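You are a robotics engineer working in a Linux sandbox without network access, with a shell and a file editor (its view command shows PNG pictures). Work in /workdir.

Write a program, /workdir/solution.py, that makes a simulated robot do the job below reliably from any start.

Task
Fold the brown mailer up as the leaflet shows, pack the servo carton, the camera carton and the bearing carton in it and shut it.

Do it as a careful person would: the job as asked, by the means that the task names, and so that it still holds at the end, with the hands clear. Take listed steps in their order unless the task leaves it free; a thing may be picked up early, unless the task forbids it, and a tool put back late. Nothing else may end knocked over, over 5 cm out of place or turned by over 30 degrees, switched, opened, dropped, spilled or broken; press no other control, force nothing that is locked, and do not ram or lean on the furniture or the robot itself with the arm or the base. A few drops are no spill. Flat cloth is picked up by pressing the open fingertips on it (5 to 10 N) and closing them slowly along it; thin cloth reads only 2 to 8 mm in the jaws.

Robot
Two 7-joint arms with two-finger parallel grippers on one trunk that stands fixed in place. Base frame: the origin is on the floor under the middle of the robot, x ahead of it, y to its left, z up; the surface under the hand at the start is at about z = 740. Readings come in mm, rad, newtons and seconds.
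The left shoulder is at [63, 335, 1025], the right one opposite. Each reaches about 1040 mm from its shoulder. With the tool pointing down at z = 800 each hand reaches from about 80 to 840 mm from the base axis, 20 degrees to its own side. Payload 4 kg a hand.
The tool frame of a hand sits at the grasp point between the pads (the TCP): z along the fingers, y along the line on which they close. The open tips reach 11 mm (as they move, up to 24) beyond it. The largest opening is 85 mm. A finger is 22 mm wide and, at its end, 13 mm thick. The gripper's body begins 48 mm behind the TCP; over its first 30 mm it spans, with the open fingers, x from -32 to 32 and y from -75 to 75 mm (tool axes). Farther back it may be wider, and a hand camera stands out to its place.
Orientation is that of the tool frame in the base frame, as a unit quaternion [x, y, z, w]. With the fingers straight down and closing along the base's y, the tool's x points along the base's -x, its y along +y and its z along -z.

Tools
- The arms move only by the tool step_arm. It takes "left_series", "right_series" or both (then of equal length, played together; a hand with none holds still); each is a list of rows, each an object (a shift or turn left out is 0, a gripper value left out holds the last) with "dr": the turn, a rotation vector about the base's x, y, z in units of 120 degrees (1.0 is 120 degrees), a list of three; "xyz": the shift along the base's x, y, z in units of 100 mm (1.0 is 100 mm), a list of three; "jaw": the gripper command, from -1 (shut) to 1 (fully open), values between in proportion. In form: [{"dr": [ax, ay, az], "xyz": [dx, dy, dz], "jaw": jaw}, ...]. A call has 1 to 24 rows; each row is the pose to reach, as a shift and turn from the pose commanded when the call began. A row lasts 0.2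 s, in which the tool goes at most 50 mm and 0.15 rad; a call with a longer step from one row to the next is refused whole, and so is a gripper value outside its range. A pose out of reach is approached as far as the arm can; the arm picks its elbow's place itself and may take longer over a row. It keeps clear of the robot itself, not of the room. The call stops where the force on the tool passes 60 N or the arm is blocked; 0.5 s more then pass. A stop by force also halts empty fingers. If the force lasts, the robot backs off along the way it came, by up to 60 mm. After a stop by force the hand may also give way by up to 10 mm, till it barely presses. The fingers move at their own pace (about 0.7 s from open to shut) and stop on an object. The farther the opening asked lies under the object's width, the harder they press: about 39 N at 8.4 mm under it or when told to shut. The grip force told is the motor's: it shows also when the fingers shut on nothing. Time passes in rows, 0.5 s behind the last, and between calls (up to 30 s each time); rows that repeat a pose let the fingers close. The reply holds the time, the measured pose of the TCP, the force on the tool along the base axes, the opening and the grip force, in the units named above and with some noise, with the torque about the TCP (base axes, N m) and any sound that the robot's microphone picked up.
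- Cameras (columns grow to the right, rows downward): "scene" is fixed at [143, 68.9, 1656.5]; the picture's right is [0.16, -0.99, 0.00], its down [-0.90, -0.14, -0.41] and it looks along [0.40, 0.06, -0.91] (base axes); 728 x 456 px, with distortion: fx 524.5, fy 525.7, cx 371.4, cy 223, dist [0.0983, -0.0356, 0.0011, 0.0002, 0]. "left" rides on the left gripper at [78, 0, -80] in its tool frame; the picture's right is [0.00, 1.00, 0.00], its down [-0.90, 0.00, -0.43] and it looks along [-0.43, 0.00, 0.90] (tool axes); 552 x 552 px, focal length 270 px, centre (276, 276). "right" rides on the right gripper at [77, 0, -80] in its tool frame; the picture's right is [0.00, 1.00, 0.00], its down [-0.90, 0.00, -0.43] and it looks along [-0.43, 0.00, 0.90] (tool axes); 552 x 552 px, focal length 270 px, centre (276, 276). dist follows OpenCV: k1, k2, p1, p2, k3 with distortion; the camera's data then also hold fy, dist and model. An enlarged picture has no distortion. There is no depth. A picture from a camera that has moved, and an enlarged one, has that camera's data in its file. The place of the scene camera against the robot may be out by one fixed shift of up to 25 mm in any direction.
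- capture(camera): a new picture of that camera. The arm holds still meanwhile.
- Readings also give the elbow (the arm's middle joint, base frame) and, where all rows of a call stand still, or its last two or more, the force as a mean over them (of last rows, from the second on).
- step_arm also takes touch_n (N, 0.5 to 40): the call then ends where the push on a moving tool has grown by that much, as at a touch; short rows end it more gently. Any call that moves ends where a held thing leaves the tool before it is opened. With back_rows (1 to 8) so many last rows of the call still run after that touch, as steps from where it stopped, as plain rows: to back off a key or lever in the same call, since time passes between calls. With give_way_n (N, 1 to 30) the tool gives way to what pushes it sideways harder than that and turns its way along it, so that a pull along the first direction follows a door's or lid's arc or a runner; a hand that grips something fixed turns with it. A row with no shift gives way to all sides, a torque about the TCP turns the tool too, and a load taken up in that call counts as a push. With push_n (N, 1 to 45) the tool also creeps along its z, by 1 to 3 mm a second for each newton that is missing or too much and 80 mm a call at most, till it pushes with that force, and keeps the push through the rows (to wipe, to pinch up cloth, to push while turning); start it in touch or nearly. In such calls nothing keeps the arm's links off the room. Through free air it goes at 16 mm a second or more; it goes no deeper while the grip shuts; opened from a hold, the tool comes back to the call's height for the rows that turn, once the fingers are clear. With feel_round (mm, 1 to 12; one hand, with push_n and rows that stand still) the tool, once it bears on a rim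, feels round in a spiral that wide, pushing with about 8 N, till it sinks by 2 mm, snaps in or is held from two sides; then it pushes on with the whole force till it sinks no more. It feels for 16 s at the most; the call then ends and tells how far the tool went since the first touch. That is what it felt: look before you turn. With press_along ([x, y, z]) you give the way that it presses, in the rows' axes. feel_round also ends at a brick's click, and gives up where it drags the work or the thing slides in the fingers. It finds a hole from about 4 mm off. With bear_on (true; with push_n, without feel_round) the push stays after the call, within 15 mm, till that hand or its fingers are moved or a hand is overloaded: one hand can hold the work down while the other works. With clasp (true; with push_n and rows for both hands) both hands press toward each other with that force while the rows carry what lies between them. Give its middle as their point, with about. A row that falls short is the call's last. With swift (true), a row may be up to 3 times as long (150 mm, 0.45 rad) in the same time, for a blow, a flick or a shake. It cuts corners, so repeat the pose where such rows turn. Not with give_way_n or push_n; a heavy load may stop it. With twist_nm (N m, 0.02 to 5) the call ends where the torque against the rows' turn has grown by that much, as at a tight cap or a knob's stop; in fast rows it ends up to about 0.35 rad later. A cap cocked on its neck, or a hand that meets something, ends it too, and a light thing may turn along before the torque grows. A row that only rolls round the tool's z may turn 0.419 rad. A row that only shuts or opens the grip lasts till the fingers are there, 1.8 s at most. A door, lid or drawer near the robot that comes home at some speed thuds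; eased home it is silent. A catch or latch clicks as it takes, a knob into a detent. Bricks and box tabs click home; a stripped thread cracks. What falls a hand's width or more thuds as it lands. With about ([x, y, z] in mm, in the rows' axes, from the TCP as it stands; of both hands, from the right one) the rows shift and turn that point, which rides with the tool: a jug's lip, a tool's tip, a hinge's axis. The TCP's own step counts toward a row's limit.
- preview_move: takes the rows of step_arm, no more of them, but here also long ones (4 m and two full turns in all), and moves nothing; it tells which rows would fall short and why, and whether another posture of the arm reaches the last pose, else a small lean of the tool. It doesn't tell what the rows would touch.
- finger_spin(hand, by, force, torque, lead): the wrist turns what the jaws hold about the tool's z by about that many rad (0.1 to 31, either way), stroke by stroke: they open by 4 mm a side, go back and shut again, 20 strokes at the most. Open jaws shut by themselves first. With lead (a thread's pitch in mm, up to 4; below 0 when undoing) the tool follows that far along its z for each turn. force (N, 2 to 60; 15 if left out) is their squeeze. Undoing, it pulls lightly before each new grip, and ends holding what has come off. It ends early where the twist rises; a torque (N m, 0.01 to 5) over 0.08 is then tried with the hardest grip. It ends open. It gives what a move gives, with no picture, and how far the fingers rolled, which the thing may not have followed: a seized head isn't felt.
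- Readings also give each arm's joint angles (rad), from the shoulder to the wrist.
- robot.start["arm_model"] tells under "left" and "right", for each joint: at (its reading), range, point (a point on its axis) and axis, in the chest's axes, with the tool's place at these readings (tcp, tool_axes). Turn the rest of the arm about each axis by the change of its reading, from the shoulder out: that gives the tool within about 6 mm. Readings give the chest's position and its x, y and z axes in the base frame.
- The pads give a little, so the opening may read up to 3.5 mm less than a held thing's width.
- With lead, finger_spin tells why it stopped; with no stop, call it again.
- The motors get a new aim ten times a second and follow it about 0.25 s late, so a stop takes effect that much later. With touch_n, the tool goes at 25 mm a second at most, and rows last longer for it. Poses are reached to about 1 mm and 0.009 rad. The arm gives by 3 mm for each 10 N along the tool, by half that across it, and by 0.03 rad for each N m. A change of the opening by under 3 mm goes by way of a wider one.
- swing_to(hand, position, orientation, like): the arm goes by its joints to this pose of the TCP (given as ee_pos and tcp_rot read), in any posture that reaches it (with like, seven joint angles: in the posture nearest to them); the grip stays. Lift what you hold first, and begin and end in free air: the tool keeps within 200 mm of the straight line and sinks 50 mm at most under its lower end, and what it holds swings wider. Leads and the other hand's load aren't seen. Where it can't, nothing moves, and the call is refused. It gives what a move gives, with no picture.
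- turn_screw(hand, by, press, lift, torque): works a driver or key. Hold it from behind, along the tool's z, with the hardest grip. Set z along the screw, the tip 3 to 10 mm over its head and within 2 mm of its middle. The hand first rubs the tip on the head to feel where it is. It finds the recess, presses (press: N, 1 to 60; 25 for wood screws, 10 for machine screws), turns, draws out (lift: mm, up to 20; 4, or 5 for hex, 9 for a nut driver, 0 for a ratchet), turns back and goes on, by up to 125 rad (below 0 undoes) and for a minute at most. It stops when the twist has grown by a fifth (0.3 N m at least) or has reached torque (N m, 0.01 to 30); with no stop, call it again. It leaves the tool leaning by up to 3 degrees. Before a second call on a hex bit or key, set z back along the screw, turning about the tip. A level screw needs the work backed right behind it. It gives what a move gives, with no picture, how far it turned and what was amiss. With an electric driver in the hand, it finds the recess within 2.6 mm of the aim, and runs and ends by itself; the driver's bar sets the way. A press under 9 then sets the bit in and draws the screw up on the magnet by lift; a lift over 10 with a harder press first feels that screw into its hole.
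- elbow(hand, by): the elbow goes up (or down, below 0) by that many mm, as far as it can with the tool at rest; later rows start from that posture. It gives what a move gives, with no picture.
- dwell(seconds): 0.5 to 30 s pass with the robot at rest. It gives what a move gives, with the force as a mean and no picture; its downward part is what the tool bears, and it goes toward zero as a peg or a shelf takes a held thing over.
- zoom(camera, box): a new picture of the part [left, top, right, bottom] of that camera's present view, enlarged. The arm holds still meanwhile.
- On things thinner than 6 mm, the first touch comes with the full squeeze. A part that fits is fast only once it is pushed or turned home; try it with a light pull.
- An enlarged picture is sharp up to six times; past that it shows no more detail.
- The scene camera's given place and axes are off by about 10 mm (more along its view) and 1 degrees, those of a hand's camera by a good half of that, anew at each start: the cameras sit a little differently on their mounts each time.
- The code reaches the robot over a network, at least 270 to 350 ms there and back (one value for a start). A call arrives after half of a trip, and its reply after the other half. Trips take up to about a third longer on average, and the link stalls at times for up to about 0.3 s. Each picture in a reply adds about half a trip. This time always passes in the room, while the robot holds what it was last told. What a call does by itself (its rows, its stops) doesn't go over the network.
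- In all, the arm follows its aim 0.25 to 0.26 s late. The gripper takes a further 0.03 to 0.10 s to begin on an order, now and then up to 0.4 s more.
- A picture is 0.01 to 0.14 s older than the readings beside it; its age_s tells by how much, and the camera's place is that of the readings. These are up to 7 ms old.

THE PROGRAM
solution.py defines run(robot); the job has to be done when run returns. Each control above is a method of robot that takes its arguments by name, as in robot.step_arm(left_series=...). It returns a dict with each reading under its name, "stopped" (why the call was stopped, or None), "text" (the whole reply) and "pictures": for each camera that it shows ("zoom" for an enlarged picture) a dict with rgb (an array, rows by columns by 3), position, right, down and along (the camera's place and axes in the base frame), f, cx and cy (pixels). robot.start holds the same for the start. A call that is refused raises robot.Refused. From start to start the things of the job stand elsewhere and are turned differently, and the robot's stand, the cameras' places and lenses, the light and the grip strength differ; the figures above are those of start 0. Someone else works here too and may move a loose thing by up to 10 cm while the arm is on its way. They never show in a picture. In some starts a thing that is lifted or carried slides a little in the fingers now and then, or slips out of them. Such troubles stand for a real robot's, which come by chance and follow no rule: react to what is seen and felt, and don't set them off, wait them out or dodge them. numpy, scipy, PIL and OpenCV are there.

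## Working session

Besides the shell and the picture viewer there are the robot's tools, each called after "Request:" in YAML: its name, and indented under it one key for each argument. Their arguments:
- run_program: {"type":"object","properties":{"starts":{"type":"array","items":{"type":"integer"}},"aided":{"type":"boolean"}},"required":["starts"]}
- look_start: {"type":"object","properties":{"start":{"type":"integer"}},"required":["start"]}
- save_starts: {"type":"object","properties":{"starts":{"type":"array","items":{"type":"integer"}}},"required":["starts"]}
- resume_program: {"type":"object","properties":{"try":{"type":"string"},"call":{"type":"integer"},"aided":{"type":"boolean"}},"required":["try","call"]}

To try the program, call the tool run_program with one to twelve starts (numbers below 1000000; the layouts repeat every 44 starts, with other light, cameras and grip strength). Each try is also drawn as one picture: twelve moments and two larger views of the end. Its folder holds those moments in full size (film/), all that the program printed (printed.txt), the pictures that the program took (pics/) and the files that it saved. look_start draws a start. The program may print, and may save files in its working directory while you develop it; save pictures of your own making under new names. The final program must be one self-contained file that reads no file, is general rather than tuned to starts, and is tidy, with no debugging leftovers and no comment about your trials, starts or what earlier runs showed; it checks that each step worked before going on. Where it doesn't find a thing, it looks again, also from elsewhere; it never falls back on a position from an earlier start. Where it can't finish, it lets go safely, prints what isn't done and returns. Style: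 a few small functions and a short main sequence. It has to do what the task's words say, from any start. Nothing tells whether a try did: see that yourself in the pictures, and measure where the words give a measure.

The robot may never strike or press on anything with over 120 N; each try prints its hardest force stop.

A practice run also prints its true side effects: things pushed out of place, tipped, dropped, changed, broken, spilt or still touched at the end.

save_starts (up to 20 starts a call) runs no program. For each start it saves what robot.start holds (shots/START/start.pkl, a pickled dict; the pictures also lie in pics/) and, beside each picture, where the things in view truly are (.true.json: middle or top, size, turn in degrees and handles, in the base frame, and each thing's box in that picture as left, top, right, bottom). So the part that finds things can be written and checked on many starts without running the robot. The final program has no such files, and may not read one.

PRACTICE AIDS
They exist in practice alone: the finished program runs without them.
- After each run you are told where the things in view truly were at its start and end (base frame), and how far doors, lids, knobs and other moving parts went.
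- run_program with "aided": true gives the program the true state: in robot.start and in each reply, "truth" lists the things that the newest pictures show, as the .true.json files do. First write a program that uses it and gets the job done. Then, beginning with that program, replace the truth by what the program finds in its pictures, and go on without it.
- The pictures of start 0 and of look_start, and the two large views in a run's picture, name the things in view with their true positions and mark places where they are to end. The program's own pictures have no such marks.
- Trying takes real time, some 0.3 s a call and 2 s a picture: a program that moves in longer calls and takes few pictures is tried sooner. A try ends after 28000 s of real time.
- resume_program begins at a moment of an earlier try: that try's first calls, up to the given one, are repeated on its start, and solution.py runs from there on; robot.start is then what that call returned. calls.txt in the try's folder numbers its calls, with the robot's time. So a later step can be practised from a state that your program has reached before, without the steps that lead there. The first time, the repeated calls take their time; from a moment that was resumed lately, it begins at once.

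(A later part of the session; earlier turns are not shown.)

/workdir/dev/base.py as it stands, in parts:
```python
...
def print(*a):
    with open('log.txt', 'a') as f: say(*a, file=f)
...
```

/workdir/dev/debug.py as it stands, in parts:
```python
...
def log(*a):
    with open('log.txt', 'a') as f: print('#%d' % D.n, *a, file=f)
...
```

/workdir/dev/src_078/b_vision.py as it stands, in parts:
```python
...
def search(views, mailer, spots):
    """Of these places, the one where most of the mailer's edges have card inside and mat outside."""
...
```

```bash
cd /workdir; cat dev/src/f_cartons.py
```

```text
# ---------------------------------------------------------------- handling the cartons

def direction_to(hand, spot):
    x, y = spot[:2] - shoulder(hand.side)[:2]
    return np.degrees(np.arctan2(y, x))


def obstruction(mailer, q):
    """How many edge points of the mailer's upright panels lie where the open hand is at this pose."""
    rim = place(mailer.rim(), mailer.spot)
    x, y, z = ((rim[rim[:, 2] > 25] - q[:3]) @ tool_axes(q)).T
    fingers, body = (abs(x) < 18) & (abs(y) < 75) & (z < 0), (abs(x) < 45) & (abs(y) < 85) & (z < -55)
    return (fingers | body | (abs(x - 70) < 40) & (abs(y) < 35) & (z < -70)).sum()


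def grip_on(hand, name, any_side):
    """The easiest pose in which to grip a carton; its gap is the carton's width there."""
    def cost(option):
        quarter, lean = option
        off = wrap(yaw + 90 * quarter - direction_to(hand, vec(x, y)))
        return (abs(off + 20) + lean + 4 * strain(hand.side, [grip(*option)], (0, 0, 0))
                + 50 * obstruction(hand.rig.mailer, grip(*option)))

    def grip(quarter, lean):
        return Frame(x, y, yaw + 90 * quarter).at(0, 0, height - 10.5, -lean, gap=(width, length)[quarter % 2])

    length, width, height = CARTONS[name]
    x, y, yaw = hand.rig.cartons[name].spot
    quarters = range(0, 4, 1 if any_side or length == width else 2)
    return grip(*min(itertools.product(quarters, (8, 16, 24, 32) if any_side else [14]), key=cost))


def is_packed(rig, name):
    return rig.mailer.angles['left outer'] > 80 and (abs(rig.mailer.local(rig.cartons[name].spot)) < (50, 85)).all()


def pick(hand, name, any_side=False):
    """Takes a carton up, after a look at it from high up and another from close above."""
    cartons, still = hand.rig.cartons, 0
    for _ in range(8):
        before = cartons[name].spot
        hand.travel(with_gap(grip_on(hand, name, any_side), 85) + shift(z=30 if still else 85))
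        seek_carton(hand, name, [hand.view()])
        if is_packed(hand.rig, name):
            raise Failed(f'the {name} carton has fallen into the mailer')
        still = still + 1 if cartons[name].near(before, 12, 360) else 0
        if still == 2:
            break
    else:
        raise Failed(f'the {name} carton does not stay in its place')
    grip = grip_on(hand, name, any_side)
    hand.travel(with_gap(grip, grip[6] + 18) + shift(z=25))
    hand.move(with_gap(grip, grip[6] + 18), mm=10)
    hand.move(with_gap(grip, grip[6] - 10), rest=3)
    hand.load, hand.taken_at = name, grip
    hand.check_grip()
    hand.rise(grip[2] + 40)
    hand.check_grip()


def set_down(hand, q):
    """Lowers the held carton to this pose and lets go of it."""
    width = hand.reading('opening')
    hand.move(with_gap(q, width - 10) + shift(z=22), mm=20)
    hand.check_grip()
    hand.load = None
    hand.lower(with_gap(q, width - 10))
    hand.move(with_gap(hand.aim, width + 5), rest=2, sync=False)
    hand.rise(40)


def park(hand, name, spot):
    pick(hand, name, any_side=True)
    z, lean = hand.taken_at[2] + .5, np.hypot(*hand.taken_at[3:5])
    q = Frame(*spot[:2], direction_to(hand, spot) - 15).at(0, 0, z, -lean, gap=hand.aim[6])
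    hand.travel(q + shift(z=40))
    set_down(hand, q)
    hand.rise(90)
    hand.rig.cartons[name] = Frame(*spot)


def make_room(rig):
    """Moves the cartons that lie where the mailer is to go."""
    hand, table = rig.right, rig.table
    for _ in range(5):
        go_home(hand)
        views = [hand.view()]
        for name in CARTONS:
            seek_carton(hand, name, views)
        ways = [way_between(table, *ends) for ends in ((rig.mailer.spot, table.back_place),
                                                       (table.back_place, table.sides_place))]
        moves = parking(table, rig.cartons, np.vstack(ways))
        if not moves:
            return
        for name, spot in moves.items():
            park(hand, name, spot)
    raise Failed('the cartons stay in the way')


def fetch(hand, name, y):
    """Carries a carton low over the table and round the mailer, and lifts it before the front wall."""
    rig, mailer = hand.rig, hand.rig.mailer
    if hand.aim[2] > 200:
        hand.travel(hand.placed(pose(-20, 250, 240, gap=85)))
    easier_place = parking(rig.table, rig.cartons, [mailer.spot]).get(name)
    if easier_place is not None and mailer.local(rig.cartons[name].spot)[0] > -60:
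        park(hand, name, easier_place)
    pick(hand, name)
    (here_x, here_y), z, held = mailer.local(hand.aim[:3]), hand.aim[2], hand.aim[6]
    if hand.side * here_y > 110:
        hand.travel(hand.placed(pose(np.clip(here_x, -96, -20), 220, z, -14, gap=held)))
        hand.work(pose(-96, 150, z, -14, gap=held))
    hand.travel(mailer.at(-96, y, z, -14, gap=held))
    approach(hand, pose(-96, hand.side * y, 85, -14, gap=held))
    hand.check_grip()


def find_packed(hand, name):
    """A carton's x and y in the mailer's frame, and how far the carton reaches from there along both."""
    rig, view = hand.rig, approach(hand, OVERLOOK)
    floor = patches([place([(-40, -70, 0), (40, -70, 0), (40, 70, 0), (-40, 70, 0)], rig.mailer.spot)])
    carton = find_carton([view], rig.mailer, name, floor)
    if carton is None:
        rig.cartons[name] = Frame(*rig.mailer.at(-100, 0, 0)[:3])
        raise Failed(f'the {name} carton is not in the mailer')
    rig.cartons[name] = carton
    corners = place(carton_corners(name), (0, 0, carton.spot[2] - rig.mailer.spot[2]))
    return *rig.mailer.local(carton.spot), *corners.max(0)[:2]


def pull_back(hand, x, y, half_y):
    """Closes the fingers on a carton that lies in the tuck's way, and slides it toward the back wall."""
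    mailer, y = hand.rig.mailer, np.clip(y, -14, 14)
    over = mailer.at(max(x, -24), y, 0, -8, gap=min(2 * half_y + 14, 75))
    hand.travel(over + shift(z=100), 240)
    hand.move(over + shift(z=50), mm=20)
    hand.lower(over + shift(z=6))
    hand.move(with_gap(hand.aim, 28), rest=3, sync=False)
    hand.move(mailer.at(10, y, hand.aim[2], -8, gap=28), mm=8, sync=False)
    hand.move(with_gap(hand.aim, hand.reading('opening') + 5), rest=2, sync=False)
    hand.rise(40)
    hand.move(mailer.at(-15, 0, 100, -8, gap=hand.aim[6]))


def put_in(hand, name, y, z, lean=0):
    """Lets a carton go this high in the mailer, where the fingers clear the walls and its neighbours."""
    mailer, entry = hand.rig.mailer, np.clip(y, -14, 14)
    retire(hand.other)
    if not is_packed(hand.rig, name):
        fetch(hand, name, entry)
        hand.move(*[mailer.at(8, entry, height, -14, gap=hand.aim[6]) for height in (85, 65)], mm=25)
        set_down(hand, mailer.at(15, y, hand.taken_at[2] + z, -14, lean))
        hand.move(mailer.at(-15, 0, 100, -14, gap=hand.aim[6]))
    for tries_left in (2, 1, 0):
        x, y, half_x, half_y = find_packed(hand, name)
        if x - half_x > -38 or not tries_left:
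            return
        pull_back(hand, x, y, half_y)


def slide_aside(hand, name, edge):
    """Pushes a packed carton straight and along the floor till its outer side lies at this y,
    which leaves room for a wing."""
    def finger(y, z):
        return hand.rig.mailer.at(x, side * y, z, -12)

    side, clear = np.sign(edge), hand.rig.mailer.at(-15, 0, 100, -12)
    x, y, _, half = find_packed(hand, name)
    for slack in (-3, 4, 4):
        if side * y + half > abs(edge) - slack:
            return
        start, end = side * y - half - 19, abs(edge) - 11.3 - 2 * half
        hand.travel(clear, 240)
        hand.move(finger(start, 40), rest=1)
        hand.lower(finger(start, 9))
        hand.move(finger(end, hand.aim[2]), mm=8, rest=1)
        hand.move(finger(end - 3, hand.aim[2]), finger(end - 3, 40), clear)
        x, y, _, half = find_packed(hand, name)
```

```bash
cd /workdir; python3 dev/pp.py 079_140:389,391,407,411; cat dev/src/b_vision.py; cat dev/src/e_look.py
```

```text
# ---------------------------------------------------------------- seeing

CARD, MAT = 1, -1


class Camera:
    """What is learnt about a camera: the shift and turn of its mount, the shift of its arm's
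    readings, and its colour cast."""
    DOUBT = [4, 4, 8, .5, .5, .5, 1.5, 1.5, 1.5]

    def __init__(self):
        self.error, self.cast = np.zeros(9), 0.0


class View:
    """A picture, with its pixels sorted into brown card, blue mat and all else."""

    def __init__(self, picture, camera):
        self.picture, self.camera = picture, camera
        self.axes = np.array([picture['right'], picture['down'], picture['along']])
        self.rgb = cv2.GaussianBlur(np.float32(picture['rgb']), (0, 0), .7) + 4
        self.warmth = self.rgb[..., 0] - self.rgb[..., 2]
        self.sort_pixels()

    def sort_pixels(self):
        red, green, blue = np.moveaxis(np.log(self.rgb), 2, 0)
        self.tint, self.greenness = red - blue - self.camera.cast, green - (red + blue) / 2
        plain = (abs(self.greenness - .04) < .12) & (self.rgb.max(2) > 30)
        warm = self.tint > np.where(self.rgb[..., 0] > 250, .1, .2)
        self.kind = np.float32(CARD * (plain & warm & (self.tint < 1.2))
                               + MAT * (plain & (self.tint < -.1) & (self.tint > -.8)))

    def local(self, points):
        mount, twist, arm = self.camera.error.reshape(3, 3)
        return (points + (TABLE + arm - self.picture['position'])) @ (turn(twist) @ self.axes).T + mount

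    def project(self, points):
        picture, local = self.picture, self.local(points)
        x, y = np.moveaxis(local[..., :2] / np.maximum(local[..., 2:], 10), -1, 0)
        if 'dist' in picture:
            k1, k2, p1, p2, k3 = picture['dist']
            r2 = np.minimum(x * x + y * y, 1.5)
            gain = 1 + r2 * (k1 + r2 * (k2 + r2 * k3))
            x, y = (x * gain + 2 * p1 * x * y + p2 * (r2 + 2 * x * x),
                    y * gain + 2 * p2 * x * y + p1 * (r2 + 2 * y * y))
        return np.stack([picture['cx'] + picture['f'] * x,
                         picture['cy'] + picture.get('fy', picture['f']) * y], -1) - .5

    def ground(self):
        """Where the line of sight through each pixel meets the table."""
        picture, (rows, columns) = self.picture, np.indices(self.kind.shape)
        rays = np.dstack([columns - picture['cx'], rows - picture['cy'], 0 * rows + picture['f']]) @ self.axes
        eye = picture['position'] - TABLE
        return eye - rays * eye[2] / np.minimum(rays[..., 2:], -1)

    def cover(self, outlines):
        """The pixels that these outlines fill."""
        mask = np.zeros(self.kind.shape, np.uint8)
        for outline in outlines:
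            if self.local(outline)[:, 2].min() > 10:
                cv2.fillPoly(mask, [np.int32(self.project(outline) * 16)], 1, shift=4)
        return mask


def read(image, pixels, smooth=False):
    """The image's values at rows of pixels; 0 outside it."""
    return cv2.remap(image, np.float32(pixels), None, cv2.INTER_LINEAR if smooth else cv2.INTER_NEAREST)


def search(views, mailer, spots):
    """Of these places, the one where most of the mailer's edges have card inside and mat outside."""
    inner, outer, scores = mailer.rim(-10)[::6], mailer.rim(14)[::6], []
    for some in np.array_split(spots, len(spots) // 4000 + 1):
        pairs = [read(view.kind, view.project(place(inner, some)))
                 - read(view.kind, view.project(place(outer, some))) for view in views]
        scores.append((np.hstack(pairs) == CARD - MAT).sum(1))
    return spots[np.hstack(scores).argmax()]


def match_edges(view, mailer, reach):
    """Looks for the step from card to mat near each point of the mailer's expected silhouette.
    Gives the points found, the way out at each, where the step lies that way and how sure it is,
    and the share of the points in sight that were found."""
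    points, beside, above = (place(mailer.rim(*by), mailer.spot) for by in ((0, 0), (1, 0), (0, 1)))
    pixels = view.project(points)
    tangent = view.project(points + np.cross(above - points, beside - points)) - pixels
    way = tangent[:, ::-1] * (1, -1) / (np.linalg.norm(tangent, axis=1, keepdims=True) + 1e-9)
    mask = np.float32(view.cover(mailer.outlines()))
    way *= np.diff(read(mask, pixels[:, None] + vec(3, -3)[:, None] * way[:, None]))
    line = pixels[:, None] + np.arange(-reach - 3, reach + 4)[:, None] * way[:, None]
    kind, warmth = (np.lib.stride_tricks.sliding_window_view(values, 7, 1)
                    for values in (read(view.kind, line), read(view.warmth, line, True)))
    step = (kind[..., 0] == CARD) & (kind[..., 6] == MAT)
    strength = step * (warmth[..., :3].sum(2) - warmth[..., 4:].sum(2))
    best = (strength * np.exp(-np.linspace(-1, 1, 2 * reach + 1) ** 2 / 2)).argmax(1)
    found = np.flatnonzero(strength.max(1) > 40)
    profile = warmth[found, best[found]]
    card_share = ((profile - profile[:, 6:]) / (profile[:, :1] - profile[:, 6:])).clip(0, 1)
    thickness = abs(((view.project(above) - pixels) * way).sum(1))[found]
    offset = best[found] - reach - 3.5 + card_share.sum(1) - thickness
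    noise = np.hypot(.5, .5 * view.picture['f'] / view.local(points[found])[:, 2])
    in_sight = way.any(1) & (kind[:, reach, [0, 6]] != 0).all(1)
    return found, way[found], (pixels[found] * way[found]).sum(1) + offset, noise, in_sight.sum()


def fit(views, mailer, cameras=(), reaches=(14, 14, 8, 8, 4, 3, 3)):
    """Moves and bends the mailer, and corrects these cameras, till its edges match the views.
    Gives the share of the visible edges that match, and how far off its place may be."""
    def put(values):
        mailer.spot = values[:3]
        mailer.angles = dict(zip(CREASES, values[3:]))
        for camera, error in zip(cameras, values[3 + len(CREASES):].reshape(-1, 9)):
            camera.error = error

    def misses(values):
        put(values)
        points = place(mailer.rim(), mailer.spot)
        return np.hstack([((view.project(points[found]) * way).sum(1) - seen) / noise
                          for view, (found, way, seen, noise, _) in zip(views, matches)])

    usual, leeway = np.transpose(list(mailer.expected.values()))
    errors = [camera.error for camera in cameras]
    values = np.hstack([mailer.spot, list(mailer.angles.values()), *errors])
    expected = np.hstack([mailer.spot, usual, *errors])
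    doubt = np.hstack([5, 5, 2, leeway, Camera.DOUBT * len(cameras)])
    for reach in reaches:
        matches = [match_edges(view, mailer, reach) for view in views]
        miss = misses(values)
        slopes = np.stack([(misses(values + nudge) - miss) / .01 for nudge in .01 * np.eye(len(values))], 1)
        weighted = slopes.T / (1 + (3 * miss / reach) ** 2)
        spread = np.linalg.inv(weighted @ slopes + np.diag(doubt ** -2))
        values = values - spread @ (weighted @ miss + (values - expected) / doubt ** 2)
        put(values)
    matched = (abs(miss) < 2.5).sum() / max(sum(match[4] for match in matches), 30)
    return matched, np.sqrt(np.diag(spread)[:3] @ (1, 1, 4))


def likeliest_angle(views, mailer, table, crease, usual):
    """The angle of this crease at which the mailer covers the most card and the least mat, on the table."""
    def evidence(view):
        square = np.ones((7, 7), np.uint8)
        on_table = read(table.support, cells(view.ground())) > 15
        return cv2.erode(view.kind, square).clip(0, 1) * on_table + cv2.dilate(view.kind, square).clip(-1, 0)

    def overlap(angle):
        outlines = Mailer(*mailer.spot, mailer.angles | {crease: angle}).outlines()
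        return sum((image * view.cover(outlines)).sum() for view, image in zip(views, images)) - 5 * abs(angle - usual)

    images = list(map(evidence, views))
    return max(range(usual % 5, usual + 15, 5), key=overlap)


def learn_casts(views, mailer):
    """Sets each camera's colour cast from the tints of the blank and of the mat around it."""
    inner, outer = (place(mailer.rim(out), mailer.spot) for out in (-10, 14))
    for camera in {view.camera for view in views}:
        tints = np.hstack([read(view.tint, view.project(np.stack([inner, outer])))
                           for view in views if view.camera is camera])
        card, mat = tints[:, (tints[0] > .1) & (tints[1] < .1) & (tints[1] != 0)]
        if len(mat) > 30:
            camera.cast += (np.median(card) + 2 * np.median(mat)) / 3
    for view in views:
        view.sort_pixels()


# ---------------------------------------------------------------- the table and the cartons

CELL = 5
MAP_X, MAP_Y = np.arange(100, 950, CELL), np.arange(-450, 700, CELL)
MAP = grid(MAP_X, MAP_Y, [0]).reshape(len(MAP_X), len(MAP_Y), 3)
CARTONS = {'camera': (46, 46, 16), 'bearing': (50, 36, 16), 'servo': (56, 42, 21)}


def cells(points):
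    return (points[..., 1::-1] - (MAP_Y[0], MAP_X[0])) / CELL


def patches(outlines):
    """The map's cells under these outlines."""
    mask = np.zeros(MAP.shape[:2], np.uint8)
    for outline in outlines:
        cv2.fillPoly(mask, [np.int32(cells(outline).round())], 1)
    return mask


def filled(mask, size):
    """The mask with its holes and bays of less than so many cells filled."""
    return cv2.morphologyEx(np.uint8(mask), cv2.MORPH_CLOSE, np.ones((size, size), np.uint8))


def depth_in(mask):
    """How far each cell lies inside the mask; below 0 outside it."""
    inside, outside = (cv2.distanceTransform(np.uint8(part), cv2.DIST_L2, 5) for part in (mask > 0, mask == 0))
    return (inside - outside) * CELL


def distance_to(spot):
    return np.linalg.norm(MAP[..., :2] - spot[:2], axis=2)


def mat_seen(views, mailer):
    """The cells where the mat is bare or lies under the mailer, and the mat's front edge."""
    square = np.ones((5, 5), np.uint8)
    bare = np.max([cv2.morphologyEx(np.uint8(read(view.kind, view.project(MAP)) == MAT), cv2.MORPH_OPEN, square)
                   for view in views], 0)
    _, parts = cv2.connectedComponents(filled(bare | patches(mailer.outlines()), 5))
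    mat = parts == parts.flat[distance_to(mailer.spot).argmin()]
    front = MAP_X[((mat & bare).sum(1) > 30).argmax()]
    return mat & (MAP[..., 0] >= front), front


def carton_pixels(view, mailer, name):
    """1 where the view shows this carton's colour, 0.5 for white, -1 for the mat, the mailer and
    the other cartons, and a little less than 0 for all else."""
    tint, greenness, red = view.tint, view.greenness, view.rgb[..., 0]
    over_mailer = cv2.dilate(view.cover(mailer.outlines()), np.ones((5, 5))) > 0
    floor = view.project(place(grid(range(-40, 41, 5), range(-70, 71, 5), [0]), mailer.spot)[None])
    floor_tint, floor_red = np.median(read(tint, floor)), np.median(read(red, floor))
    card = over_mailer & (view.kind == CARD)
    dark = view.rgb.max(2) < np.where(over_mailer & (tint < 0), 22, 35)
    bright = red > min(1.3 * np.median(red[view.kind == MAT]), 250)
    orange = tint > np.select([bright, over_mailer], [.25, max(floor_tint, 0) + .7], .7)
    colours = {'camera': (greenness > .14) & (tint < -.15), 'servo': (greenness < -.14) & (tint < .1),
               'bearing': (abs(greenness - .15) < .3) & orange & ~card}
    other = (view.kind == MAT) | np.any(list(colours.values()), 0)
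    contrast = abs(tint - floor_tint) * over_mailer * (floor_tint > .2)
    label = (contrast > .25) & (red > 1.2 * floor_red)
    classes = [dark, filled(colours[name], 5) > 0, other, label, card & (contrast < .15), bright & ~card]
    return np.float32(np.select(classes, [-.01, 1, -1, .5, -1, .5], -.1))


def carton_corners(name):
    length, width, height = CARTONS[name]
    return grid((-length / 2, length / 2), (-width / 2, width / 2), (0, height))


def find_carton(views, mailer, name, likely):
    """The place of a carton, or None; likely is a map of where its middle may lie."""
    images = [carton_pixels(view, mailer, name) for view in views]
    tops = np.array([read(image, view.project(MAP + (0, 0, CARTONS[name][2])))
                     for view, image in zip(views, images)])
    seen = np.maximum((tops != 0).sum(0), 1)
    colour, ground = (np.float32((tops == value).sum(0) / seen) for value in (1, -1))
    middle, large = (cv2.boxFilter(3 * colour - .5 * ground, -1, (n, n), normalize=False) for n in (15, 23))
    island = (cv2.blur(colour, (7, 7)) - (large - middle) / 304 - .4) * likely
    if island.max() < .15:
        return None

    def overlap(spot):
        total = 0
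        for view, image in zip(views, images):
            corners = view.project(place(carton_corners(name), spot)) * 2
            (left, top), (right, bottom) = np.int32(corners.min(0) - 2), np.int32(corners.max(0) + 3)
            if max(right - left, bottom - top) < 600:
                mask = np.zeros((bottom - top, right - left), np.uint8)
                cv2.fillConvexPoly(mask, cv2.convexHull(np.int32((corners - (left, top)) * 16)), 1, shift=4)
                part = cv2.warpAffine(image, np.float32([[2, 0, -left], [0, 2, -top]]), mask.shape[::-1])
                total += (part * mask).sum()
        return total

    spot = MAP.reshape(-1, 3)[island.argmax()]
    spot = max(spot + grid((-8, 0, 8), (-8, 0, 8), range(0, 180, 15)), key=overlap)
    for size in (4, 3, 2, 1.5, 1, .5):
        spot = max(spot + size * grid((0, -1, 1), (0, -1, 1), (0, -1.5, 1.5)), key=overlap)
    return Frame(*spot)


# ---------------------------------------------------------------- finding things

OVERLOOK = pose(60, 20, 250, 0, 25, gap=85)  # from here a hand sees into the mailer, over its upright lid
LOOKOUT = pose(110, 100, 150, 0, 35, -90)  # from here it sees the mailer's back and side
NEARBY = grid(range(-120, 121, 8), range(-120, 121, 8), range(-32, 33, 4))
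ANYWHERE = grid(range(220, 660, 12), range(-100, 420, 12), range(-180, 180, 6))


def home(hand):
    return pose(370, 185 + 285 * hand.side, 280, gap=85)


def views_around(hand):
    """Pictures of the table from three sides."""
    s, views = hand.side, []
    for q in (pose(420, 130 + 110 * s, 150, 0, 25 * s, 180, 85), pose(430, 130 - 20 * s, 230, 0, 0, -90 * s, 85),
              pose(520, 130 + 150 * s, 260, -15, 0, 0, 85)):
        hand.travel(q)
        views.append(hand.view())
    hand.travel(home(hand))
    return views


def survey(rig):
    """Finds the blank, calibrates the cameras on it, and maps the mat."""
    rig.cameras = {name: Camera() for name in rig.cameras}
    for hand in rig.hands:
        hand.swing(home(hand))
    views = [rig.view('scene'), *views_around(rig.left), *views_around(rig.right)]
    mailer = rig.mailer = Mailer(0, 0, 0)
    mailer.spot = search(views[0:1] + views[2::3], mailer, ANYWHERE)
    if fit(views, mailer, list(rig.cameras.values()), (24, 20, 14, 14, 8, 8, 4, 3, 3))[0] < .7:
        raise Failed('the blank is not found')
    learn_casts(views, mailer)
    rig.table = Table(*mat_seen(views, mailer))


def locate(rig, views, spot):
    """Takes the mailer's place from these views if they show it well near this spot."""
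    trial = Mailer(*spot, rig.mailer.angles)
    trial.expected = rig.mailer.expected
    matched, doubt = fit(views, trial)
    if matched < .5 or doubt > 2.5:
        return False
    rig.mailer.spot, rig.mailer.angles = trial.spot, trial.angles
    return True


def look(rig, views):
    """Updates the mailer's place: from the first view if that will do, else by a search in all cameras."""
    if not locate(rig, views[:1], rig.mailer.spot):
        views = views + [rig.view(name) for name, camera in rig.cameras.items()
                         if camera not in [view.camera for view in views]]
        if not any(locate(rig, views, search(views, rig.mailer, spots))
                   for spots in (rig.mailer.spot + NEARBY, ANYWHERE)):
            raise Failed('the mailer is not seen')


def approach(hand, q, height=0):
    """Brings the hand over a pose in the mailer's frame, and looks where the mailer is now."""
    rig, q = hand.rig, q + shift(z=max(height - q[2], 0))
    before = rig.mailer.spot
    hand.travel(hand.placed(q))
    view = hand.view()
    look(rig, [view])
    if not rig.mailer.near(before, 20, 6):
        raise Failed('the mailer has been moved')
    if not rig.mailer.near(before, 3, 1):
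        hand.work(q)
    return view


def confirm(hand, crease, usual, least, steady=False):
    """Looks at a crease that has been folded; fails if it stands at less than the least angle.
    With steady, it also fails if the mailer has slid away from the folding finger."""
    rig, before = hand.rig, hand.rig.mailer.spot
    views = [hand.view(), rig.view('scene')]
    rig.mailer.expect({crease: usual}, 5)
    with contextlib.suppress(Failed):
        look(rig, views)
    rig.mailer.expect({crease: likeliest_angle(views, rig.mailer, rig.table, crease, usual)}, 5)
    look(rig, views)
    if rig.mailer.angles[crease] < least:
        raise Failed(f'the {crease} crease stands at {rig.mailer.angles[crease]:.0f} degrees')
    if steady and not rig.mailer.near(before, 9, 5):
        raise Failed('the mailer has slid away')


def seek_carton(hand, name, views):
    """Updates a carton's place from these views, or else from further ones."""
    rig = hand.rig
    likely = (rig.table.support > -30) * (distance_to(shoulder(hand.side)) < 850)
    if name in rig.cartons:
        likely = likely * np.where(distance_to(rig.cartons[name].spot) < 130, 1, .6)
    carton = find_carton(views, rig.mailer, name, likely)
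    for x, y in ((360, -100), (480, 100), (480, -200), (330, 200)):
        if carton is None:
            hand.travel(pose(x, y, 280, gap=85))
            carton = find_carton([hand.view()], rig.mailer, name, likely)
    if carton is None:
        raise Failed(f'the {name} carton is not found')
    rig.cartons[name] = carton
```

View /workdir/dev/s.png

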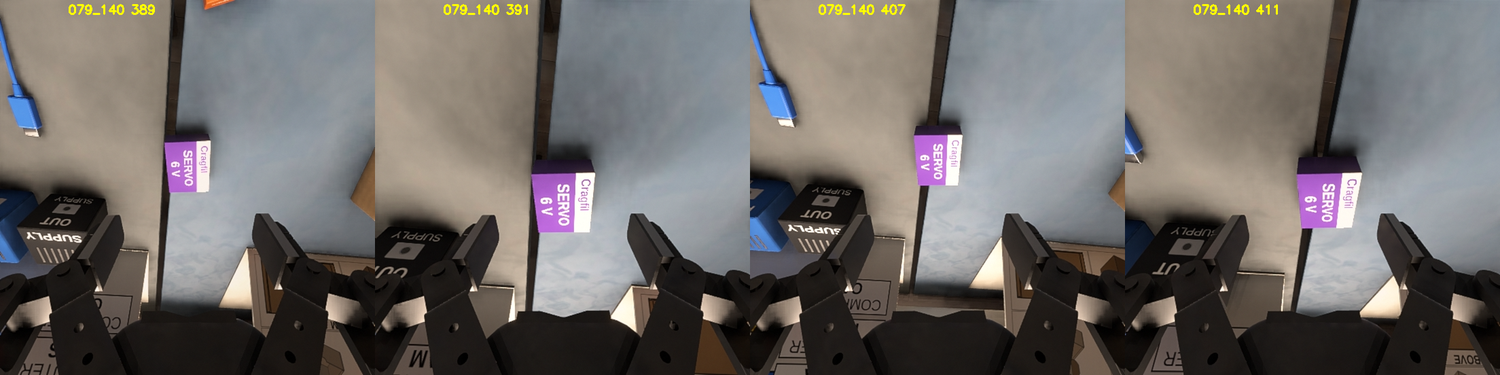

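```bash
cd /workdir; ls -t dev | head -60; cat dev/off.py; cat dev/debug.py; ls runs | tail -30
```

```text
s.png
clear.py
tab.pk
plan.py
src_078
lib.pk
mklib.py
nudge.py
off.py
final_078.py
sim.pk
src_076
chk.py
final_075.py
src_074
sim.py
debug.py
v11.py
v10.py
v9.py
final_071.py
src_071
x_peek.py
o14.py
x_drop.py
src_069
o13.py
L
o12.py
k9.py
src_067
o11.py
o10.py
x_shut.py
k8.py
x_swing.py
k7.py
x_lock.py
o9.py
src_060
e5.py
o8.py
e4.py
o7.py
o6.py
e3.py
o5.py
o4.py
e2.py
o3.py
ov.py
o2.py
e1.py
src_058
J
src
k6.py
k5.py
src_057
pp.py
exec(open('dev/ov.py').read().split("if __name__")[0])
def files(r): return sorted(f for f in glob.glob(rundir(r)+'/pics/*.png') if '/000_' not in f)
def vf(f,cams):
    p=json.load(open(f[:-4]+'.json')); p['rgb']=np.array(Image.open(f).convert('RGB'))
    for k in ('position','right','down','along'): p[k]=np.array(p[k])
    return View(p,cams[f.split('_')[-1][:-4]])
def vn(r,n,cams): return vf(glob.glob(rundir(r)+'/pics/%03d_*.png'%n)[0],cams)
def surveyed(r):
    cams={k:Camera() for k in ('left','right','scene')}; views=[vf(f,cams) for f in files(r)[:7]]
    m=Mailer(0,0,0); m.spot=search(views[0:1]+views[2::3],m,grid(range(220, 660, 12), range(-100, 420, 12), range(-180, 180, 6)))
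    fit(views,m,list(cams.values()),(24, 20, 14, 14, 8, 8, 4, 3, 3)); learn_casts(views,m)
    return cams,m,Table(*mat_seen(views,m))


# ================================================================ DEBUG
import pickle, base64, zlib, time
np.set_printoptions(precision=1, suppress=True, linewidth=200)
class D: n = 0; truth = {}; cur = []; rig = None; states = {}
def log(*a):
    with open('log.txt', 'a') as f: print('#%d' % D.n, *a, file=f)
_call = Rig.call
def call(self, tool, **kw):
    D.n += 1
    r = _call(self, tool, **kw)
    for t in r.get('truth') or []: D.truth[t['name']] = t | {'n': D.n}
    if r.get('stopped') and 'held thing' not in r['stopped']: log('STOP', r['stopped'][:100], *[local(h) for h in self.hands])
    elif r.get('stopped'): log('held-stop')
    if 'left_ee_pos' in r and tool != 'capture':
        with open('trace.pk', 'ab') as f: pickle.dump((D.n, tool, kw, {k: r[k] for k in r if k.startswith(('left_', 'right_', 'stopped'))}), f)
        with open('joints.txt', 'a') as f: print('#%d' % D.n, tool[:5], *['%s %s e%d' % (local(h), np.degrees(h.reading('joint angles')).round().astype(int), h.reading('elbow')[2] - 1025) for h in self.hands], sep=' | ', file=f)
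    for l in r['text'].split('\n'):
        if 'heard' in l: log('HEARD', l[:100])
    return r
Rig.call = call
def local(h):
    m = h.rig.mailer; q = h.measured(); return '%s F%s' % (place([(*(q[:2] - m.spot[:2]), q[2])], (0, 0, -m.spot[2]))[0].round().astype(int), h.force().round().astype(int))
def tname(c):
    c = {'front': 'front wall', 'back': 'back wall', 'tuck': 'tuck flap'}.get(c, c)
    return 'brown mailer ' + c.replace('wing', 'lid wing').replace('outer', 'outer wall').replace('inner', 'inner wall').replace('ridge', 'wall top')
def short(c): return ''.join(w[0] for w in c.split()).upper() + ('' if ' ' in c else c[1])
def tspot():
    t = D.truth.get('brown mailer')
    return None if t is None else vec(*t['centre'][:2], wrap(t['yaw'] + 90))
def angles(rig):
    out = []
    for c in CREASES:
        t = D.truth.get(tname(c)); e = rig.mailer.angles[c]
        if t and D.n - t['n'] < 4 and (abs(t['now']) > 2.5 or abs(e) > 2.5): out.append('%s %.0f/%.0f' % (short(c), t['now'], e))
    return ' '.join(out)
_fit = fit
def fit(views, mailer, *a):
    q = _fit(views, mailer, *a); t = tspot()
    log('  fit', len(views), 'm %.2f d %.1f' % q, mailer.spot, '' if t is None else 'err %s %s' % (wrap(mailer.spot - t), '' if D.n - D.truth['brown mailer']['n'] < 3 else 'old'))
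    return q
_confirm = confirm
def confirm(hand, crease, *a, **k):
    try: _confirm(hand, crease, *a, **k)
    finally: log(' confirm', crease, '%.0f' % hand.rig.mailer.angles[crease], '|', angles(hand.rig))
_find = find_carton
def find_carton(views, mailer, name, within):
    c = _find(views, mailer, name, within); t = D.truth.get(name + ' carton')
    log('  carton', name, c and c.spot, 'err', c and t and np.r_[c.spot[:2] - t['centre'][:2], wrap(c.spot[2] - t['yaw'], 90 if name == 'camera' else 180)],
        t and tspot() is not None and ('in', place([(*(t['centre'][:2] - tspot()[:2]), t['centre'][2] - 740)], (0, 0, -tspot()[2]))[0], t.get('tilt')))
    return c
def state(rig):
    return dict(cams={k: (c.error, c.cast) for k, c in rig.cameras.items()}, m=(rig.mailer.spot, dict(rig.mailer.angles), dict(rig.mailer.expected)),
                cartons={k: c.spot for k, c in rig.cartons.items()}, table=rig.table and dict(vars(rig.table)),
                station=rig.station, hands=[(h.bearing, h.post, h.aim) for h in rig.hands])
def restore(rig, s):
    for k, (e, c) in s['cams'].items(): rig.cameras[k].error, rig.cameras[k].cast = e, c
    rig.mailer.spot, rig.mailer.angles, rig.mailer.expected = s['m']
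    rig.cartons = {k: Frame(*v) for k, v in s['cartons'].items()}
    rig.table = Table.__new__(Table); vars(rig.table).update(s['table'])
    rig.station = s.get('station')
    for h, v in zip(rig.hands, s['hands']): h.bearing, h.post, h.aim = v
_steps = list_steps
def list_steps(rig):
    D.rig = rig; steps = sum(_steps(rig).values(), []); D.steps = steps
    if RESUME: D.n = RESUME[0]; restore(rig, pickle.loads(zlib.decompress(base64.b64decode(RESUME[1]))))
    D.k = FIRST
    return {'%d %s' % (k, s[0].__name__): [s] for k, s in list(enumerate(steps))[FIRST:LAST]}
_attempt = attempt
def attempt(rig, step, arguments, *a):
    log('STEP', D.k, step.__name__, *[getattr(a, 'name', a) for a in arguments if a is not rig], 't=%.0f' % rig.reply['clock'], time.strftime('%H:%M:%S'))
    if D.k: open('state%02d.pk' % D.k, 'wb').write(zlib.compress(pickle.dumps((D.n, state(rig)))))
    D.k += 1
    _attempt(rig, step, arguments, *a)
    if step is survey: log('places', rig.table.back_place, rig.table.sides_place, *[c.error for c in rig.cameras.values()])
_back = back_off
def back_off(rig):
    import sys
    log('FAILED', str(sys.exc_info()[1])[:150], *[local(h) for h in rig.hands], *[np.degrees(h.reading('joint angles')).round() for h in rig.hands])
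    D.fails = getattr(D, 'fails', 0) + 1
    if D.fails > MAXFAIL:
        rig.view('scene'); log('angles', angles(rig)); raise StopIteration
    _back(rig)
_run = run
def run(robot):
    try: _run(robot)
    except StopIteration: print('debug stop')
    log('END t=%.0f' % D.rig.reply['clock'], time.strftime('%H:%M:%S'))
_work = Hand.work
def work(self, *way, **k):
    _work(self, *way, **k)
    e = wrap(self.measured() - self.placed(way[-1]))[:6]
    if self.is_free() and abs(e).max() > 8: log('SHORT', self.name, e.round(), self.joints().round())
Hand.work = work
_pull = pull_back
def pull_back(hand, *a):
    log('PULL', vec(*a)); _pull(hand, *a)
_lower = Hand.lower
def lower(self, q):
    _lower(self, q)
    if self.aim[2] > q[2] + 1: log('LOWER', '%.1f over' % (self.aim[2] - q[2]), local(self))
Hand.lower = lower
077_start164
077_start166
077_start167
077_start168
077_start169
077_start171
077_start172
077_start173
077_start174
077_start175
078_start440
078_start444
078_start448
078_start452
078_start456
078_start460
078_start464
078_start468
078_start472
078_start476
078_start480
078_start483
079_start136
079_start140
079_start460
079_start483
079_start49
079_start53
079_start58
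079_start81
```

```bash
cd /workdir; cat dev/pp.py; cat dev/ov.py | head -30; ls runs/079_start140 runs/079_start140/pics | head -60; head -40 runs/079_start140/calls.txt; grep -n carton runs/079_start140/log.txt | head -8; nproc
```

```text
exec(open('dev/ov.py').read().split("if __name__")[0])
cams={k:Camera() for k in ('left','right','scene')}; ims=[]
for a in sys.argv[1:]:
    r,ns=a.split(':')
    for n in ns.split(','):
        im=np.array(load_view(r,int(n),cams).picture['rgb']).copy(); cv2.putText(im,r+' '+n,(100,20),0,.6,(255,255,0),2); ims.append(im)
sheet(ims,min(len(ims),4 if len(ims)!=6 else 3))
im=Image.open('dev/s.png'); k=min(1,1500/im.width); im.resize((int(im.width*k),int(im.height*k)),Image.LANCZOS).save('dev/s.png')
import sys,time,pickle,glob,os,json,zlib
exec(''.join(open(f).read() for f in sorted(glob.glob('dev/src/[abcd]_*.py'))))
from PIL import Image
np.set_printoptions(precision=1,suppress=True,linewidth=200)
def rundir(r): return sorted(glob.glob("runs/"+r.replace("_","_start")+("" if "_" in r else "*")))[0]
def load_state(r,k):
    n,s=pickle.loads(zlib.decompress(open(rundir(r)+'/state%02d.pk'%k,'rb').read())); cams={}
    for name,(e,c) in s['cams'].items(): cams[name]=Camera(); cams[name].error,cams[name].cast=e,c
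    m=Mailer(*s['m'][0],s['m'][1]); m.expected=s["m"][2]; return n,cams,m,s
def load_view(r,n,cams):
    caps=[int(l.split()[0]) for l in open(rundir(r)+'/calls.txt') if l.split()[-1] in('capture','zoom')]; fs=sorted(f for f in glob.glob(rundir(r)+'/pics/*.png') if '/000_' not in f); fs=dict(zip(caps[::-1],fs[::-1]))
    f=fs[n]; p=json.load(open(f[:-4]+'.json')); p['rgb']=np.array(Image.open(f).convert('RGB'))
    for k in ('position','right','down','along'): p[k]=np.array(p[k])
    return View(p,cams[f.split('_')[-1][:-4]])
def draw(v,m,reach=4,dim=True):
    im=np.array(v.picture['rgb']).copy(); k=v.kind
    if dim: im[k==0]=im[k==0]//2+np.uint8([0,30,0])
    f,way,seen,noise,n=match_edges(v,m,reach); px=v.project(place(m.rim(),m.spot))
    for p in px:
        if abs(p).max()<2000: cv2.circle(im,(int(round(p[0])),int(round(p[1]))),0,(255,255,255),-1)
    for p in px[f]: cv2.circle(im,(int(round(p[0])),int(round(p[1]))),1,(255,0,0),-1)
    return im
def sheet(ims,cols=3):
    ims=[np.pad(i,((0,552-i.shape[0]),(0,0),(0,0)))[:,(i.shape[1]-552)//2:][:,:552] for i in ims]; ims+=[ims[0]*0]*(-len(ims)%cols)
    Image.fromarray(np.vstack([np.hstack(ims[k:k+cols]) for k in range(0,len(ims),cols)])).save('dev/s.png')
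if __name__=='__main__':
    r=sys.argv[1]; ims=[]
    for a in sys.argv[2:]:
        n,k=map(int,a.split(':')); _,cams,m,s=load_state(r,k); v=load_view(r,n,cams); ims.append(draw(v,m))
    sheet(ims)
runs/079_start140:
calls.txt
film
film.png
joints.txt
log.txt
pics
printed.txt
solution.py
state01.pk
state02.pk
state03.pk
state04.pk
state05.pk
state06.pk
state07.pk
state08.pk
state09.pk
state10.pk
state11.pk
state12.pk
state13.pk
state14.pk
state15.pk
state16.pk
state17.pk
state18.pk
state19.pk
state20.pk
state21.pk
state22.pk
state23.pk
state24.pk
state25.pk
trace.pk

runs/079_start140/pics:
000_left.json
000_left.png
000_right.json
000_right.png
000_scene.json
000_scene.png
004_scene.json
004_scene.png
006_left.json
006_left.png
011_left.json
011_left.png
016_left.json
016_left.png
022_right.json
022_right.png
028_right.json
028_right.png
033_right.json
033_right.png
040_right.json
040_right.png
042_right.json
1 2.7 s swing_to
2 6.5 s swing_to
3 6.8 s capture
4 9.2 s step_arm
5 9.5 s capture
6 11.1 s step_arm
7 18.0 s swing_to
8 20.6 s step_arm
9 20.9 s capture
10 22.3 s step_arm
11 26.1 s step_arm
12 28.4 s swing_to
13 28.7 s capture
14 30.1 s step_arm
15 41.5 s swing_to
16 43.9 s step_arm
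17 45.9 s step_arm
18 46.2 s capture
19 47.8 s step_arm
20 51.9 s step_arm
21 53.4 s swing_to
22 53.7 s capture
23 55.1 s step_arm
24 58.9 s step_arm
25 60.8 s swing_to
26 61.1 s capture
27 62.6 s step_arm
28 72.1 s swing_to
29 73.9 s step_arm
30 85.5 s step_arm
31 85.8 s capture
32 89.0 s step_arm
33 89.3 s capture
34 91.0 s step_arm
35 91.3 s capture
36 93.0 s step_arm
37 94.3 s step_arm
38 96.0 s step_arm
39 97.2 s step_arm
40 99.5 s step_arm
5:#31   carton camera [508.  -99.5  -0.8] err [  2.  -12.5   1.2] ('in', array([ 275.6, -193.7,    8. ]), 0)
6:#31   carton bearing [596.5  -4.5  96. ] err [ 2.5 -0.5 -1. ] ('in', array([324.2, -82.9,   8. ]), 0)
7:#31   carton servo [624.5 -84.    5.2] err [ 1.5 -5.  -7.8] ('in', array([ 380.2, -140.6,   10. ]), 0)
8:#33   carton bearing [595.   -5.   96.8] err [ 1.  -1.  -0.2] ('in', array([324.2, -82.9,   8. ]), 0)
9:#35   carton bearing [594.5  -5.   97.5] err [ 0.5 -1.   0.5] ('in', array([324.2, -82.9,   8. ]), 0)
10:#47   carton camera [505.5 -88.   -0.8] err [-0.5 -1.   1.2] ('in', array([ 275.6, -193.7,    8. ]), 0)
11:#49   carton camera [505.5 -87.5  -2.2] err [-0.5 -0.5 -0.2] ('in', array([ 275.6, -193.7,    8. ]), 0)
12:#62   carton servo [623.5 -80.   12.8] err [ 0.5 -1.  -0.2] ('in', array([ 380.2, -140.6,   10. ]), 0)
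2
```

```bash
cd /workdir; for r in 072 073 074 076 077 079; do echo $r $(ls -d runs/${r}_* 2>/dev/null | wc -l); done; python3 - <<'E'
import glob,re,numpy as np
for f in sorted(glob.glob('runs/07[2-9]_*/log.txt')):
    for l in open(f):
        m=re.search(r'^#(\d+)\s+carton (\w+) \[(.*?)\] err \[(.*?)\]',l)
        if m:
            e=np.array(m[4].split(),float)
            if np.hypot(*e[:2])>6 or abs(e[2])>8: print(f[5:-8],l.strip()[:150])
E
```

```text
072 12
073 1
074 10
076 12
077 12
079 8
072_start1 #472   carton bearing [476.5  94.   12. ] err [  3.5 -12.   -1. ] ('in', array([ 6.6, -2.4, 10. ]), 0)
072_start1 #486   carton bearing [476.5  94.   13.5] err [  3.5 -12.    0.5] ('in', array([ 6.6, -2.4, 10. ]), 0)
072_start1 #499   carton bearing [477.   94.   14.2] err [  4.  -12.    1.2] ('in', array([ 6.6, -2.4, 10. ]), 0)
072_start11 #384   carton servo [498.   94.5  12. ] err [ 4.  -9.5  0. ] ('in', array([ 17.9, -45.7,  13. ]), 0)
072_start11 #466   carton bearing [480.  138.   31.5] err [ 5.  -6.  19.5] ('in', array([ 5., -6., 25.]), 25)
072_start11 #480   carton bearing [481.  126.5  31.5] err [  6.  -10.5  15.5] ('in', array([  3.8, -12.9,  19. ]), 34)
072_start11 #494   carton bearing [483.5 112.5  12.8] err [  4.5 -11.5  -1.2] ('in', array([  5.8, -17.4,  10. ]), 0)
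072_start14 #496   carton bearing [506.  200.  161.2] err [  3.   -7.  -22.8] ('in', array([ 2.8, -2.3, 10. ]), 0)
072_start14 #509   carton bearing [506.5 199.5 158.2] err [  3.5  -7.5 -25.8] ('in', array([ 2.8, -2.3, 10. ]), 0)
072_start14 #522   carton bearing [506.  199.5 158.2] err [  3.   -7.5 -25.8] ('in', array([ 2.8, -2.3, 10. ]), 0)
072_start29 #96   carton camera [ 626.5 -239.5    1.5] err [ 5.5 -8.5 38.5] ('in', array([393.5,  12.1,   8. ]), 0)
072_start33 #463   carton bearing [492.5 190.  166.5] err [  1.5  -6.  -21.5] ('in', array([ 0.6, -3.1, 10. ]), 0)
072_start33 #477   carton bearing [492. 190. 168.] err [  1.  -6. -20.] ('in', array([ 0.6, -3.1, 10. ]), 0)
072_start33 #490   carton bearing [492.  190.  168.8] err [  1.   -6.  -19.2] ('in', array([ 0.6, -3.1, 10. ]), 0)
072_start4 #122   carton camera [ 657.5 -114.5    5.2] err [6.5 0.5 0.2] ('in', array([ 430.2, -149.1,    8. ]), 0)
072_start4 #520   carton bearing [471.  155.5  28.5] err [ 0.   9.5 18.5] ('in', array([ 4.6, -2.8, 26. ]), 0)
072_start4 #533   carton bearing [468.5 149.   25.5] err [-0.5  6.  15.5] ('in', array([ 2.1, -5.4, 25. ]), 26)
072_start4 #547   carton bearing [469.5 149.   25.5] err [-0.5  6.  15.5] ('in', array([ 3.1, -5.6, 20. ]), 40)
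072_start8 #49   carton bearing [677.    0.   62.2] err [ 83.    4.  -34.8] ('in', array([324.2, -82.9,   8. ]), 0)
072_start8 #85   carton camera [ 350.  -123.5   23.2] err [  6.  -14.5   1.2] ('in', array([ 135.1, -277.3,    8. ]), 0)
072_start8 #85   carton servo [259.5 -90.5  28.5] err [ 4.5 -6.5 -8.5] ('in', array([  43.4, -289. ,   10. ]), 0)
072_start8 #130   carton camera [ 350.  -123.    24.8] err [  6.  -14.    2.8] ('in', array([ 127.6, -278.5,    8. ]), 0)
072_start8 #130   carton servo [260.  -91.   28.5] err [ 5.  -7.  -8.5] ('in', array([  35.7, -288.6,   10. ]), 0)
072_start8 #495   carton bearing [471.5 133.  171. ] err [  2.5  -6.  -17. ] ('in', array([ 2.8, -1.4, 10. ]), 0)
072_start8 #509   carton bearing [472.5 130.5 -13.5] err [  3.5  -8.5 -21.5] ('in', array([ 1.8, -1.3, 10. ]), 0)
072_start8 #522   carton bearing [472.  131.  -13.5] err [  3.   -8.  -21.5] ('in', array([ 1.8, -1.3, 10. ]), 0)
074_start1 #459   carton bearing [485.   93.   13.5] err [  3.  -13.    0.5] ('in', array([14.9, -2.1, 10. ]), 0)
074_start11 #394   carton camera [ 372.5 -101.5   78. ] err [ -1.5  -0.5 -20. ] ('in', array([-140.2, -221.7,    8. ]), 0)
074_start14 #474   carton bearing [508.5 183.5   7.5] err [  1.5 -11.5  -0.5] ('in', array([14. , -1.2, 10. ]), 0)
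074_start29 #48   carton camera [ 625.  -235.    43.5] err [ 4.  -4.  -9.5] ('in', array([396.1,   6.8,   8. ]), 0)
074_start29 #454   carton bearing [484.5 129.   12. ] err [  4.5 -12.    1. ] ('in', array([13. , -1.5, 10. ]), 0)
074_start33 #465   carton bearing [505.  183.5   9. ] err [  2.  -11.5   1. ] ('in', array([ 9.8, -2.4, 10. ]), 0)
074_start38 #474   carton bearing [488.5 126.5  12. ] err [  2.5 -11.5   0. ] ('in', array([15.9, -2.3, 10. ]), 0)
074_start5 #480   carton bearing [507.5 190.5  16.5] err [ 0.5 -5.5  9.5] ('in', array([14.9, -2.1, 10. ]), 0)
074_start6 #469   carton bearing [503.  197.5  22.5] err [-2.   6.5 14.5] ('in', array([13.4, -4.9, 10. ]), 0)
076_start132 #31   carton camera [ 633.5 -146.5   63. ] err [  1.5  -2.5 -12. ] ('in', array([ 103.9, -403.3,    8. ]), 0)
076_start132 #49   carton bearing [ 544.5 -115.   108. ] err [ -0.5  -1.  -14. ] ('in', array([  28.5, -350.4,    8. ]), 0)
076_start132 #67   carton camera [ 633. -147.   63.] err [  1.  -3. -12.] ('in', array([ 103.9, -403.3,    8. ]), 0)
076_start132 #109   carton camera [ 633.5 -148.5   55.5] err [  1.5  -4.5 -19.5] ('in', array([ 100.7, -403.4,    8. ]), 0)
076_start132 #513   carton bearing [506.5 183.    8.2] err [  0.5 -11.    1.2] ('in', array([11.7, -2.7, 10. ]), 0)
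076_start135 #32   carton bearing [ 655.  -165.5   17.2] err [ -1.   -0.5 -19.8] ('in', array([ 261.7, -246.3,    8. ]), 0)
076_start135 #39   carton camera [ 571.  -150.     6.8] err [1.  4.  9.8] ('in', array([ 175.1, -250.4,    8. ]), 0)
076_start135 #54   carton bearing [ 655. -165.   18.] err [ -1.   0. -19.] ('in', array([ 261.7, -246.3,    8. ]), 0)
076_start139 #486   carton bearing [492.  144.   11.2] err [  4.  -13.   -0.8] ('in', array([16.6, -3.5, 10. ]), 0)
076_start140 #77   carton camera [ 371.  -133.    20.2] err [  6.  -15.    0.2] ('in', array([ 157.9, -277.3,    8. ]), 0)
076_start140 #121   carton camera [ 371.  -133.    19.5] err [  6.  -15.   -0.5] ('in', array([ 149.5, -279.3,    8. ]), 0)
076_start140 #429   carton camera [ 369.5 -132.    21. ] err [  4.5 -14.    1. ] ('in', array([-155.8, -235. ,    8. ]), 0)
076_start140 #432   carton camera [ 370. -132.   21.] err [  5. -14.   1.] ('in', array([-155.8, -235. ,    8. ]), 0)
076_start140 #477   carton bearing [ 714.5 -117.5   78.8] err [  6.5  -3.5 -15.2] ('in', array([ 179.3, -308.2,    8. ]), 0)
076_start140 #497   carton bearing [484.  134.5  13.5] err [  4.  -11.5  -0.5] ('in', array([15.6, -3.6, 10. ]), 0)
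076_start142 #484   carton bearing [503.5 207.   -1.5] err [-1.5 13.  -8.5] ('in', array([11.9, -1.7, 10. ]), 0)
076_start162 #482   carton bearing [504.  205.5  -3. ] err [  1.   12.5 -11. ] ('in', array([10.8, -2.5, 10. ]), 0)
076_start163 #498   carton bearing [478.  148.5  24.8] err [-1.   3.5 11.8] ('in', array([15.7, -3.1, 10. ]), 0)
077_start135 #31   carton bearing [ 655. -165.   18.] err [ -1.   0. -19.] ('in', array([ 261.7, -246.3,    8. ]), 0)
077_start135 #35   carton camera [ 551.5 -201.5   55.5] err [ -4.5   2.5 -37.5] ('in', array([ 170. , -302.1,    8. ]), 0)
077_start135 #53   carton bearing [ 655.  -164.5   18. ] err [ -1.    0.5 -19. ] ('in', array([ 261.7, -246.3,    8. ]), 0)
077_start169 #475   carton bearing [504.5 210.    9. ] err [-1.5 15.  -1. ] ('in', array([15.8, -2.2, 10. ]), 0)
077_start172 #486   carton bearing [487.  119.5  14.2] err [ 3.  -9.5 -0.8] ('in', array([13.3, -0. , 10. ]), 0)
077_start173 #34   carton bearing [ 720.  -118.5   -6. ] err [-8.   0.5  0. ] ('in', array([ 148.6, -289.9,    8. ]), 0)
077_start173 #53   carton bearing [ 710.  -117.    -2.2] err [-18.    2.    3.8] ('in', array([ 148.6, -289.9,    8. ]), 0)
077_start173 #103   carton servo [ 614.  -131.    33.8] err [  9.    0.  -22.2] ('in', array([  16.2, -274.1,   10. ]), 0)
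077_start173 #488   carton bearing [486.  130.   11.2] err [  3.  -12.   -0.8] ('in', array([14.7, -3.1, 10. ]), 0)
077_start174 #31   carton camera [ 499.5 -204.5   42. ] err [ 4.5 -4.5  2. ] ('in', array([ 379.4, -121.8,    8. ]), 0)
077_start175 #34   carton camera [690.5 120.   12. ] err [-6.5 -2.  28. ] ('in', array([ 235.7, -130.4,    8. ]), 0)
079_start136 #482   carton bearing [483.5 155.  183. ] err [ -0.5   3.  -10. ] ('in', array([14.3, -0.2, 10. ]), 0)
079_start140 #31   carton camera [508.  -99.5  -0.8] err [  2.  -12.5   1.2] ('in', array([ 275.6, -193.7,    8. ]), 0)
079_start140 #77   carton camera [287.5 -93.5  35.2] err [  7.5 -11.5   1.2] ('in', array([  65.6, -277.4,    8. ]), 0)
079_start140 #77   carton servo [ 513.5 -149.     8.2] err [  3.5 -16.   -0.8] ('in', array([ 297.3, -234.5,   10. ]), 0)
079_start140 #391   carton servo [ 512.5 -146.5    8.2] err [  2.5 -13.5  -0.8] ('in', array([ -22.1, -282.3,   10. ]), 0)
079_start140 #407   carton servo [ 513.  -158.5    8.2] err [  3.  -12.5   0.2] ('in', array([ -25. , -294.9,   10. ]), 0)
079_start140 #409   carton servo [ 513.5 -158.5    7.5] err [  3.5 -12.5  -0.5] ('in', array([ -25. , -294.9,   10. ]), 0)
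079_start140 #411   carton servo [ 513.  -159.     7.5] err [  3.  -13.   -0.5] ('in', array([ -25. , -294.9,   10. ]), 0)
079_start140 #437   carton servo [ 510. -169.    3.] err [  2. -14.   0.] ('in', array([ -29. , -303.3,   10. ]), 0)
079_start140 #440   carton servo [ 509.5 -168.5    2.2] err [  1.5 -13.5  -0.8] ('in', array([ -29. , -303.3,   10. ]), 0)
079_start140 #442   carton servo [ 510.  -169.     2.2] err [  2.  -14.   -0.8] ('in', array([ -29. , -303.3,   10. ]), 0)
079_start58 #412   carton servo [647.  -10.  152.2] err [-36.   21.  -80.8] ('in', array([ 158.4, -252.5,   10. ]), 0)
079_start81 #474   carton bearing [507.  210.    8.2] err [-2.  14.  -0.8] ('in', array([15.8, -2.2, 10. ]), 0)
```

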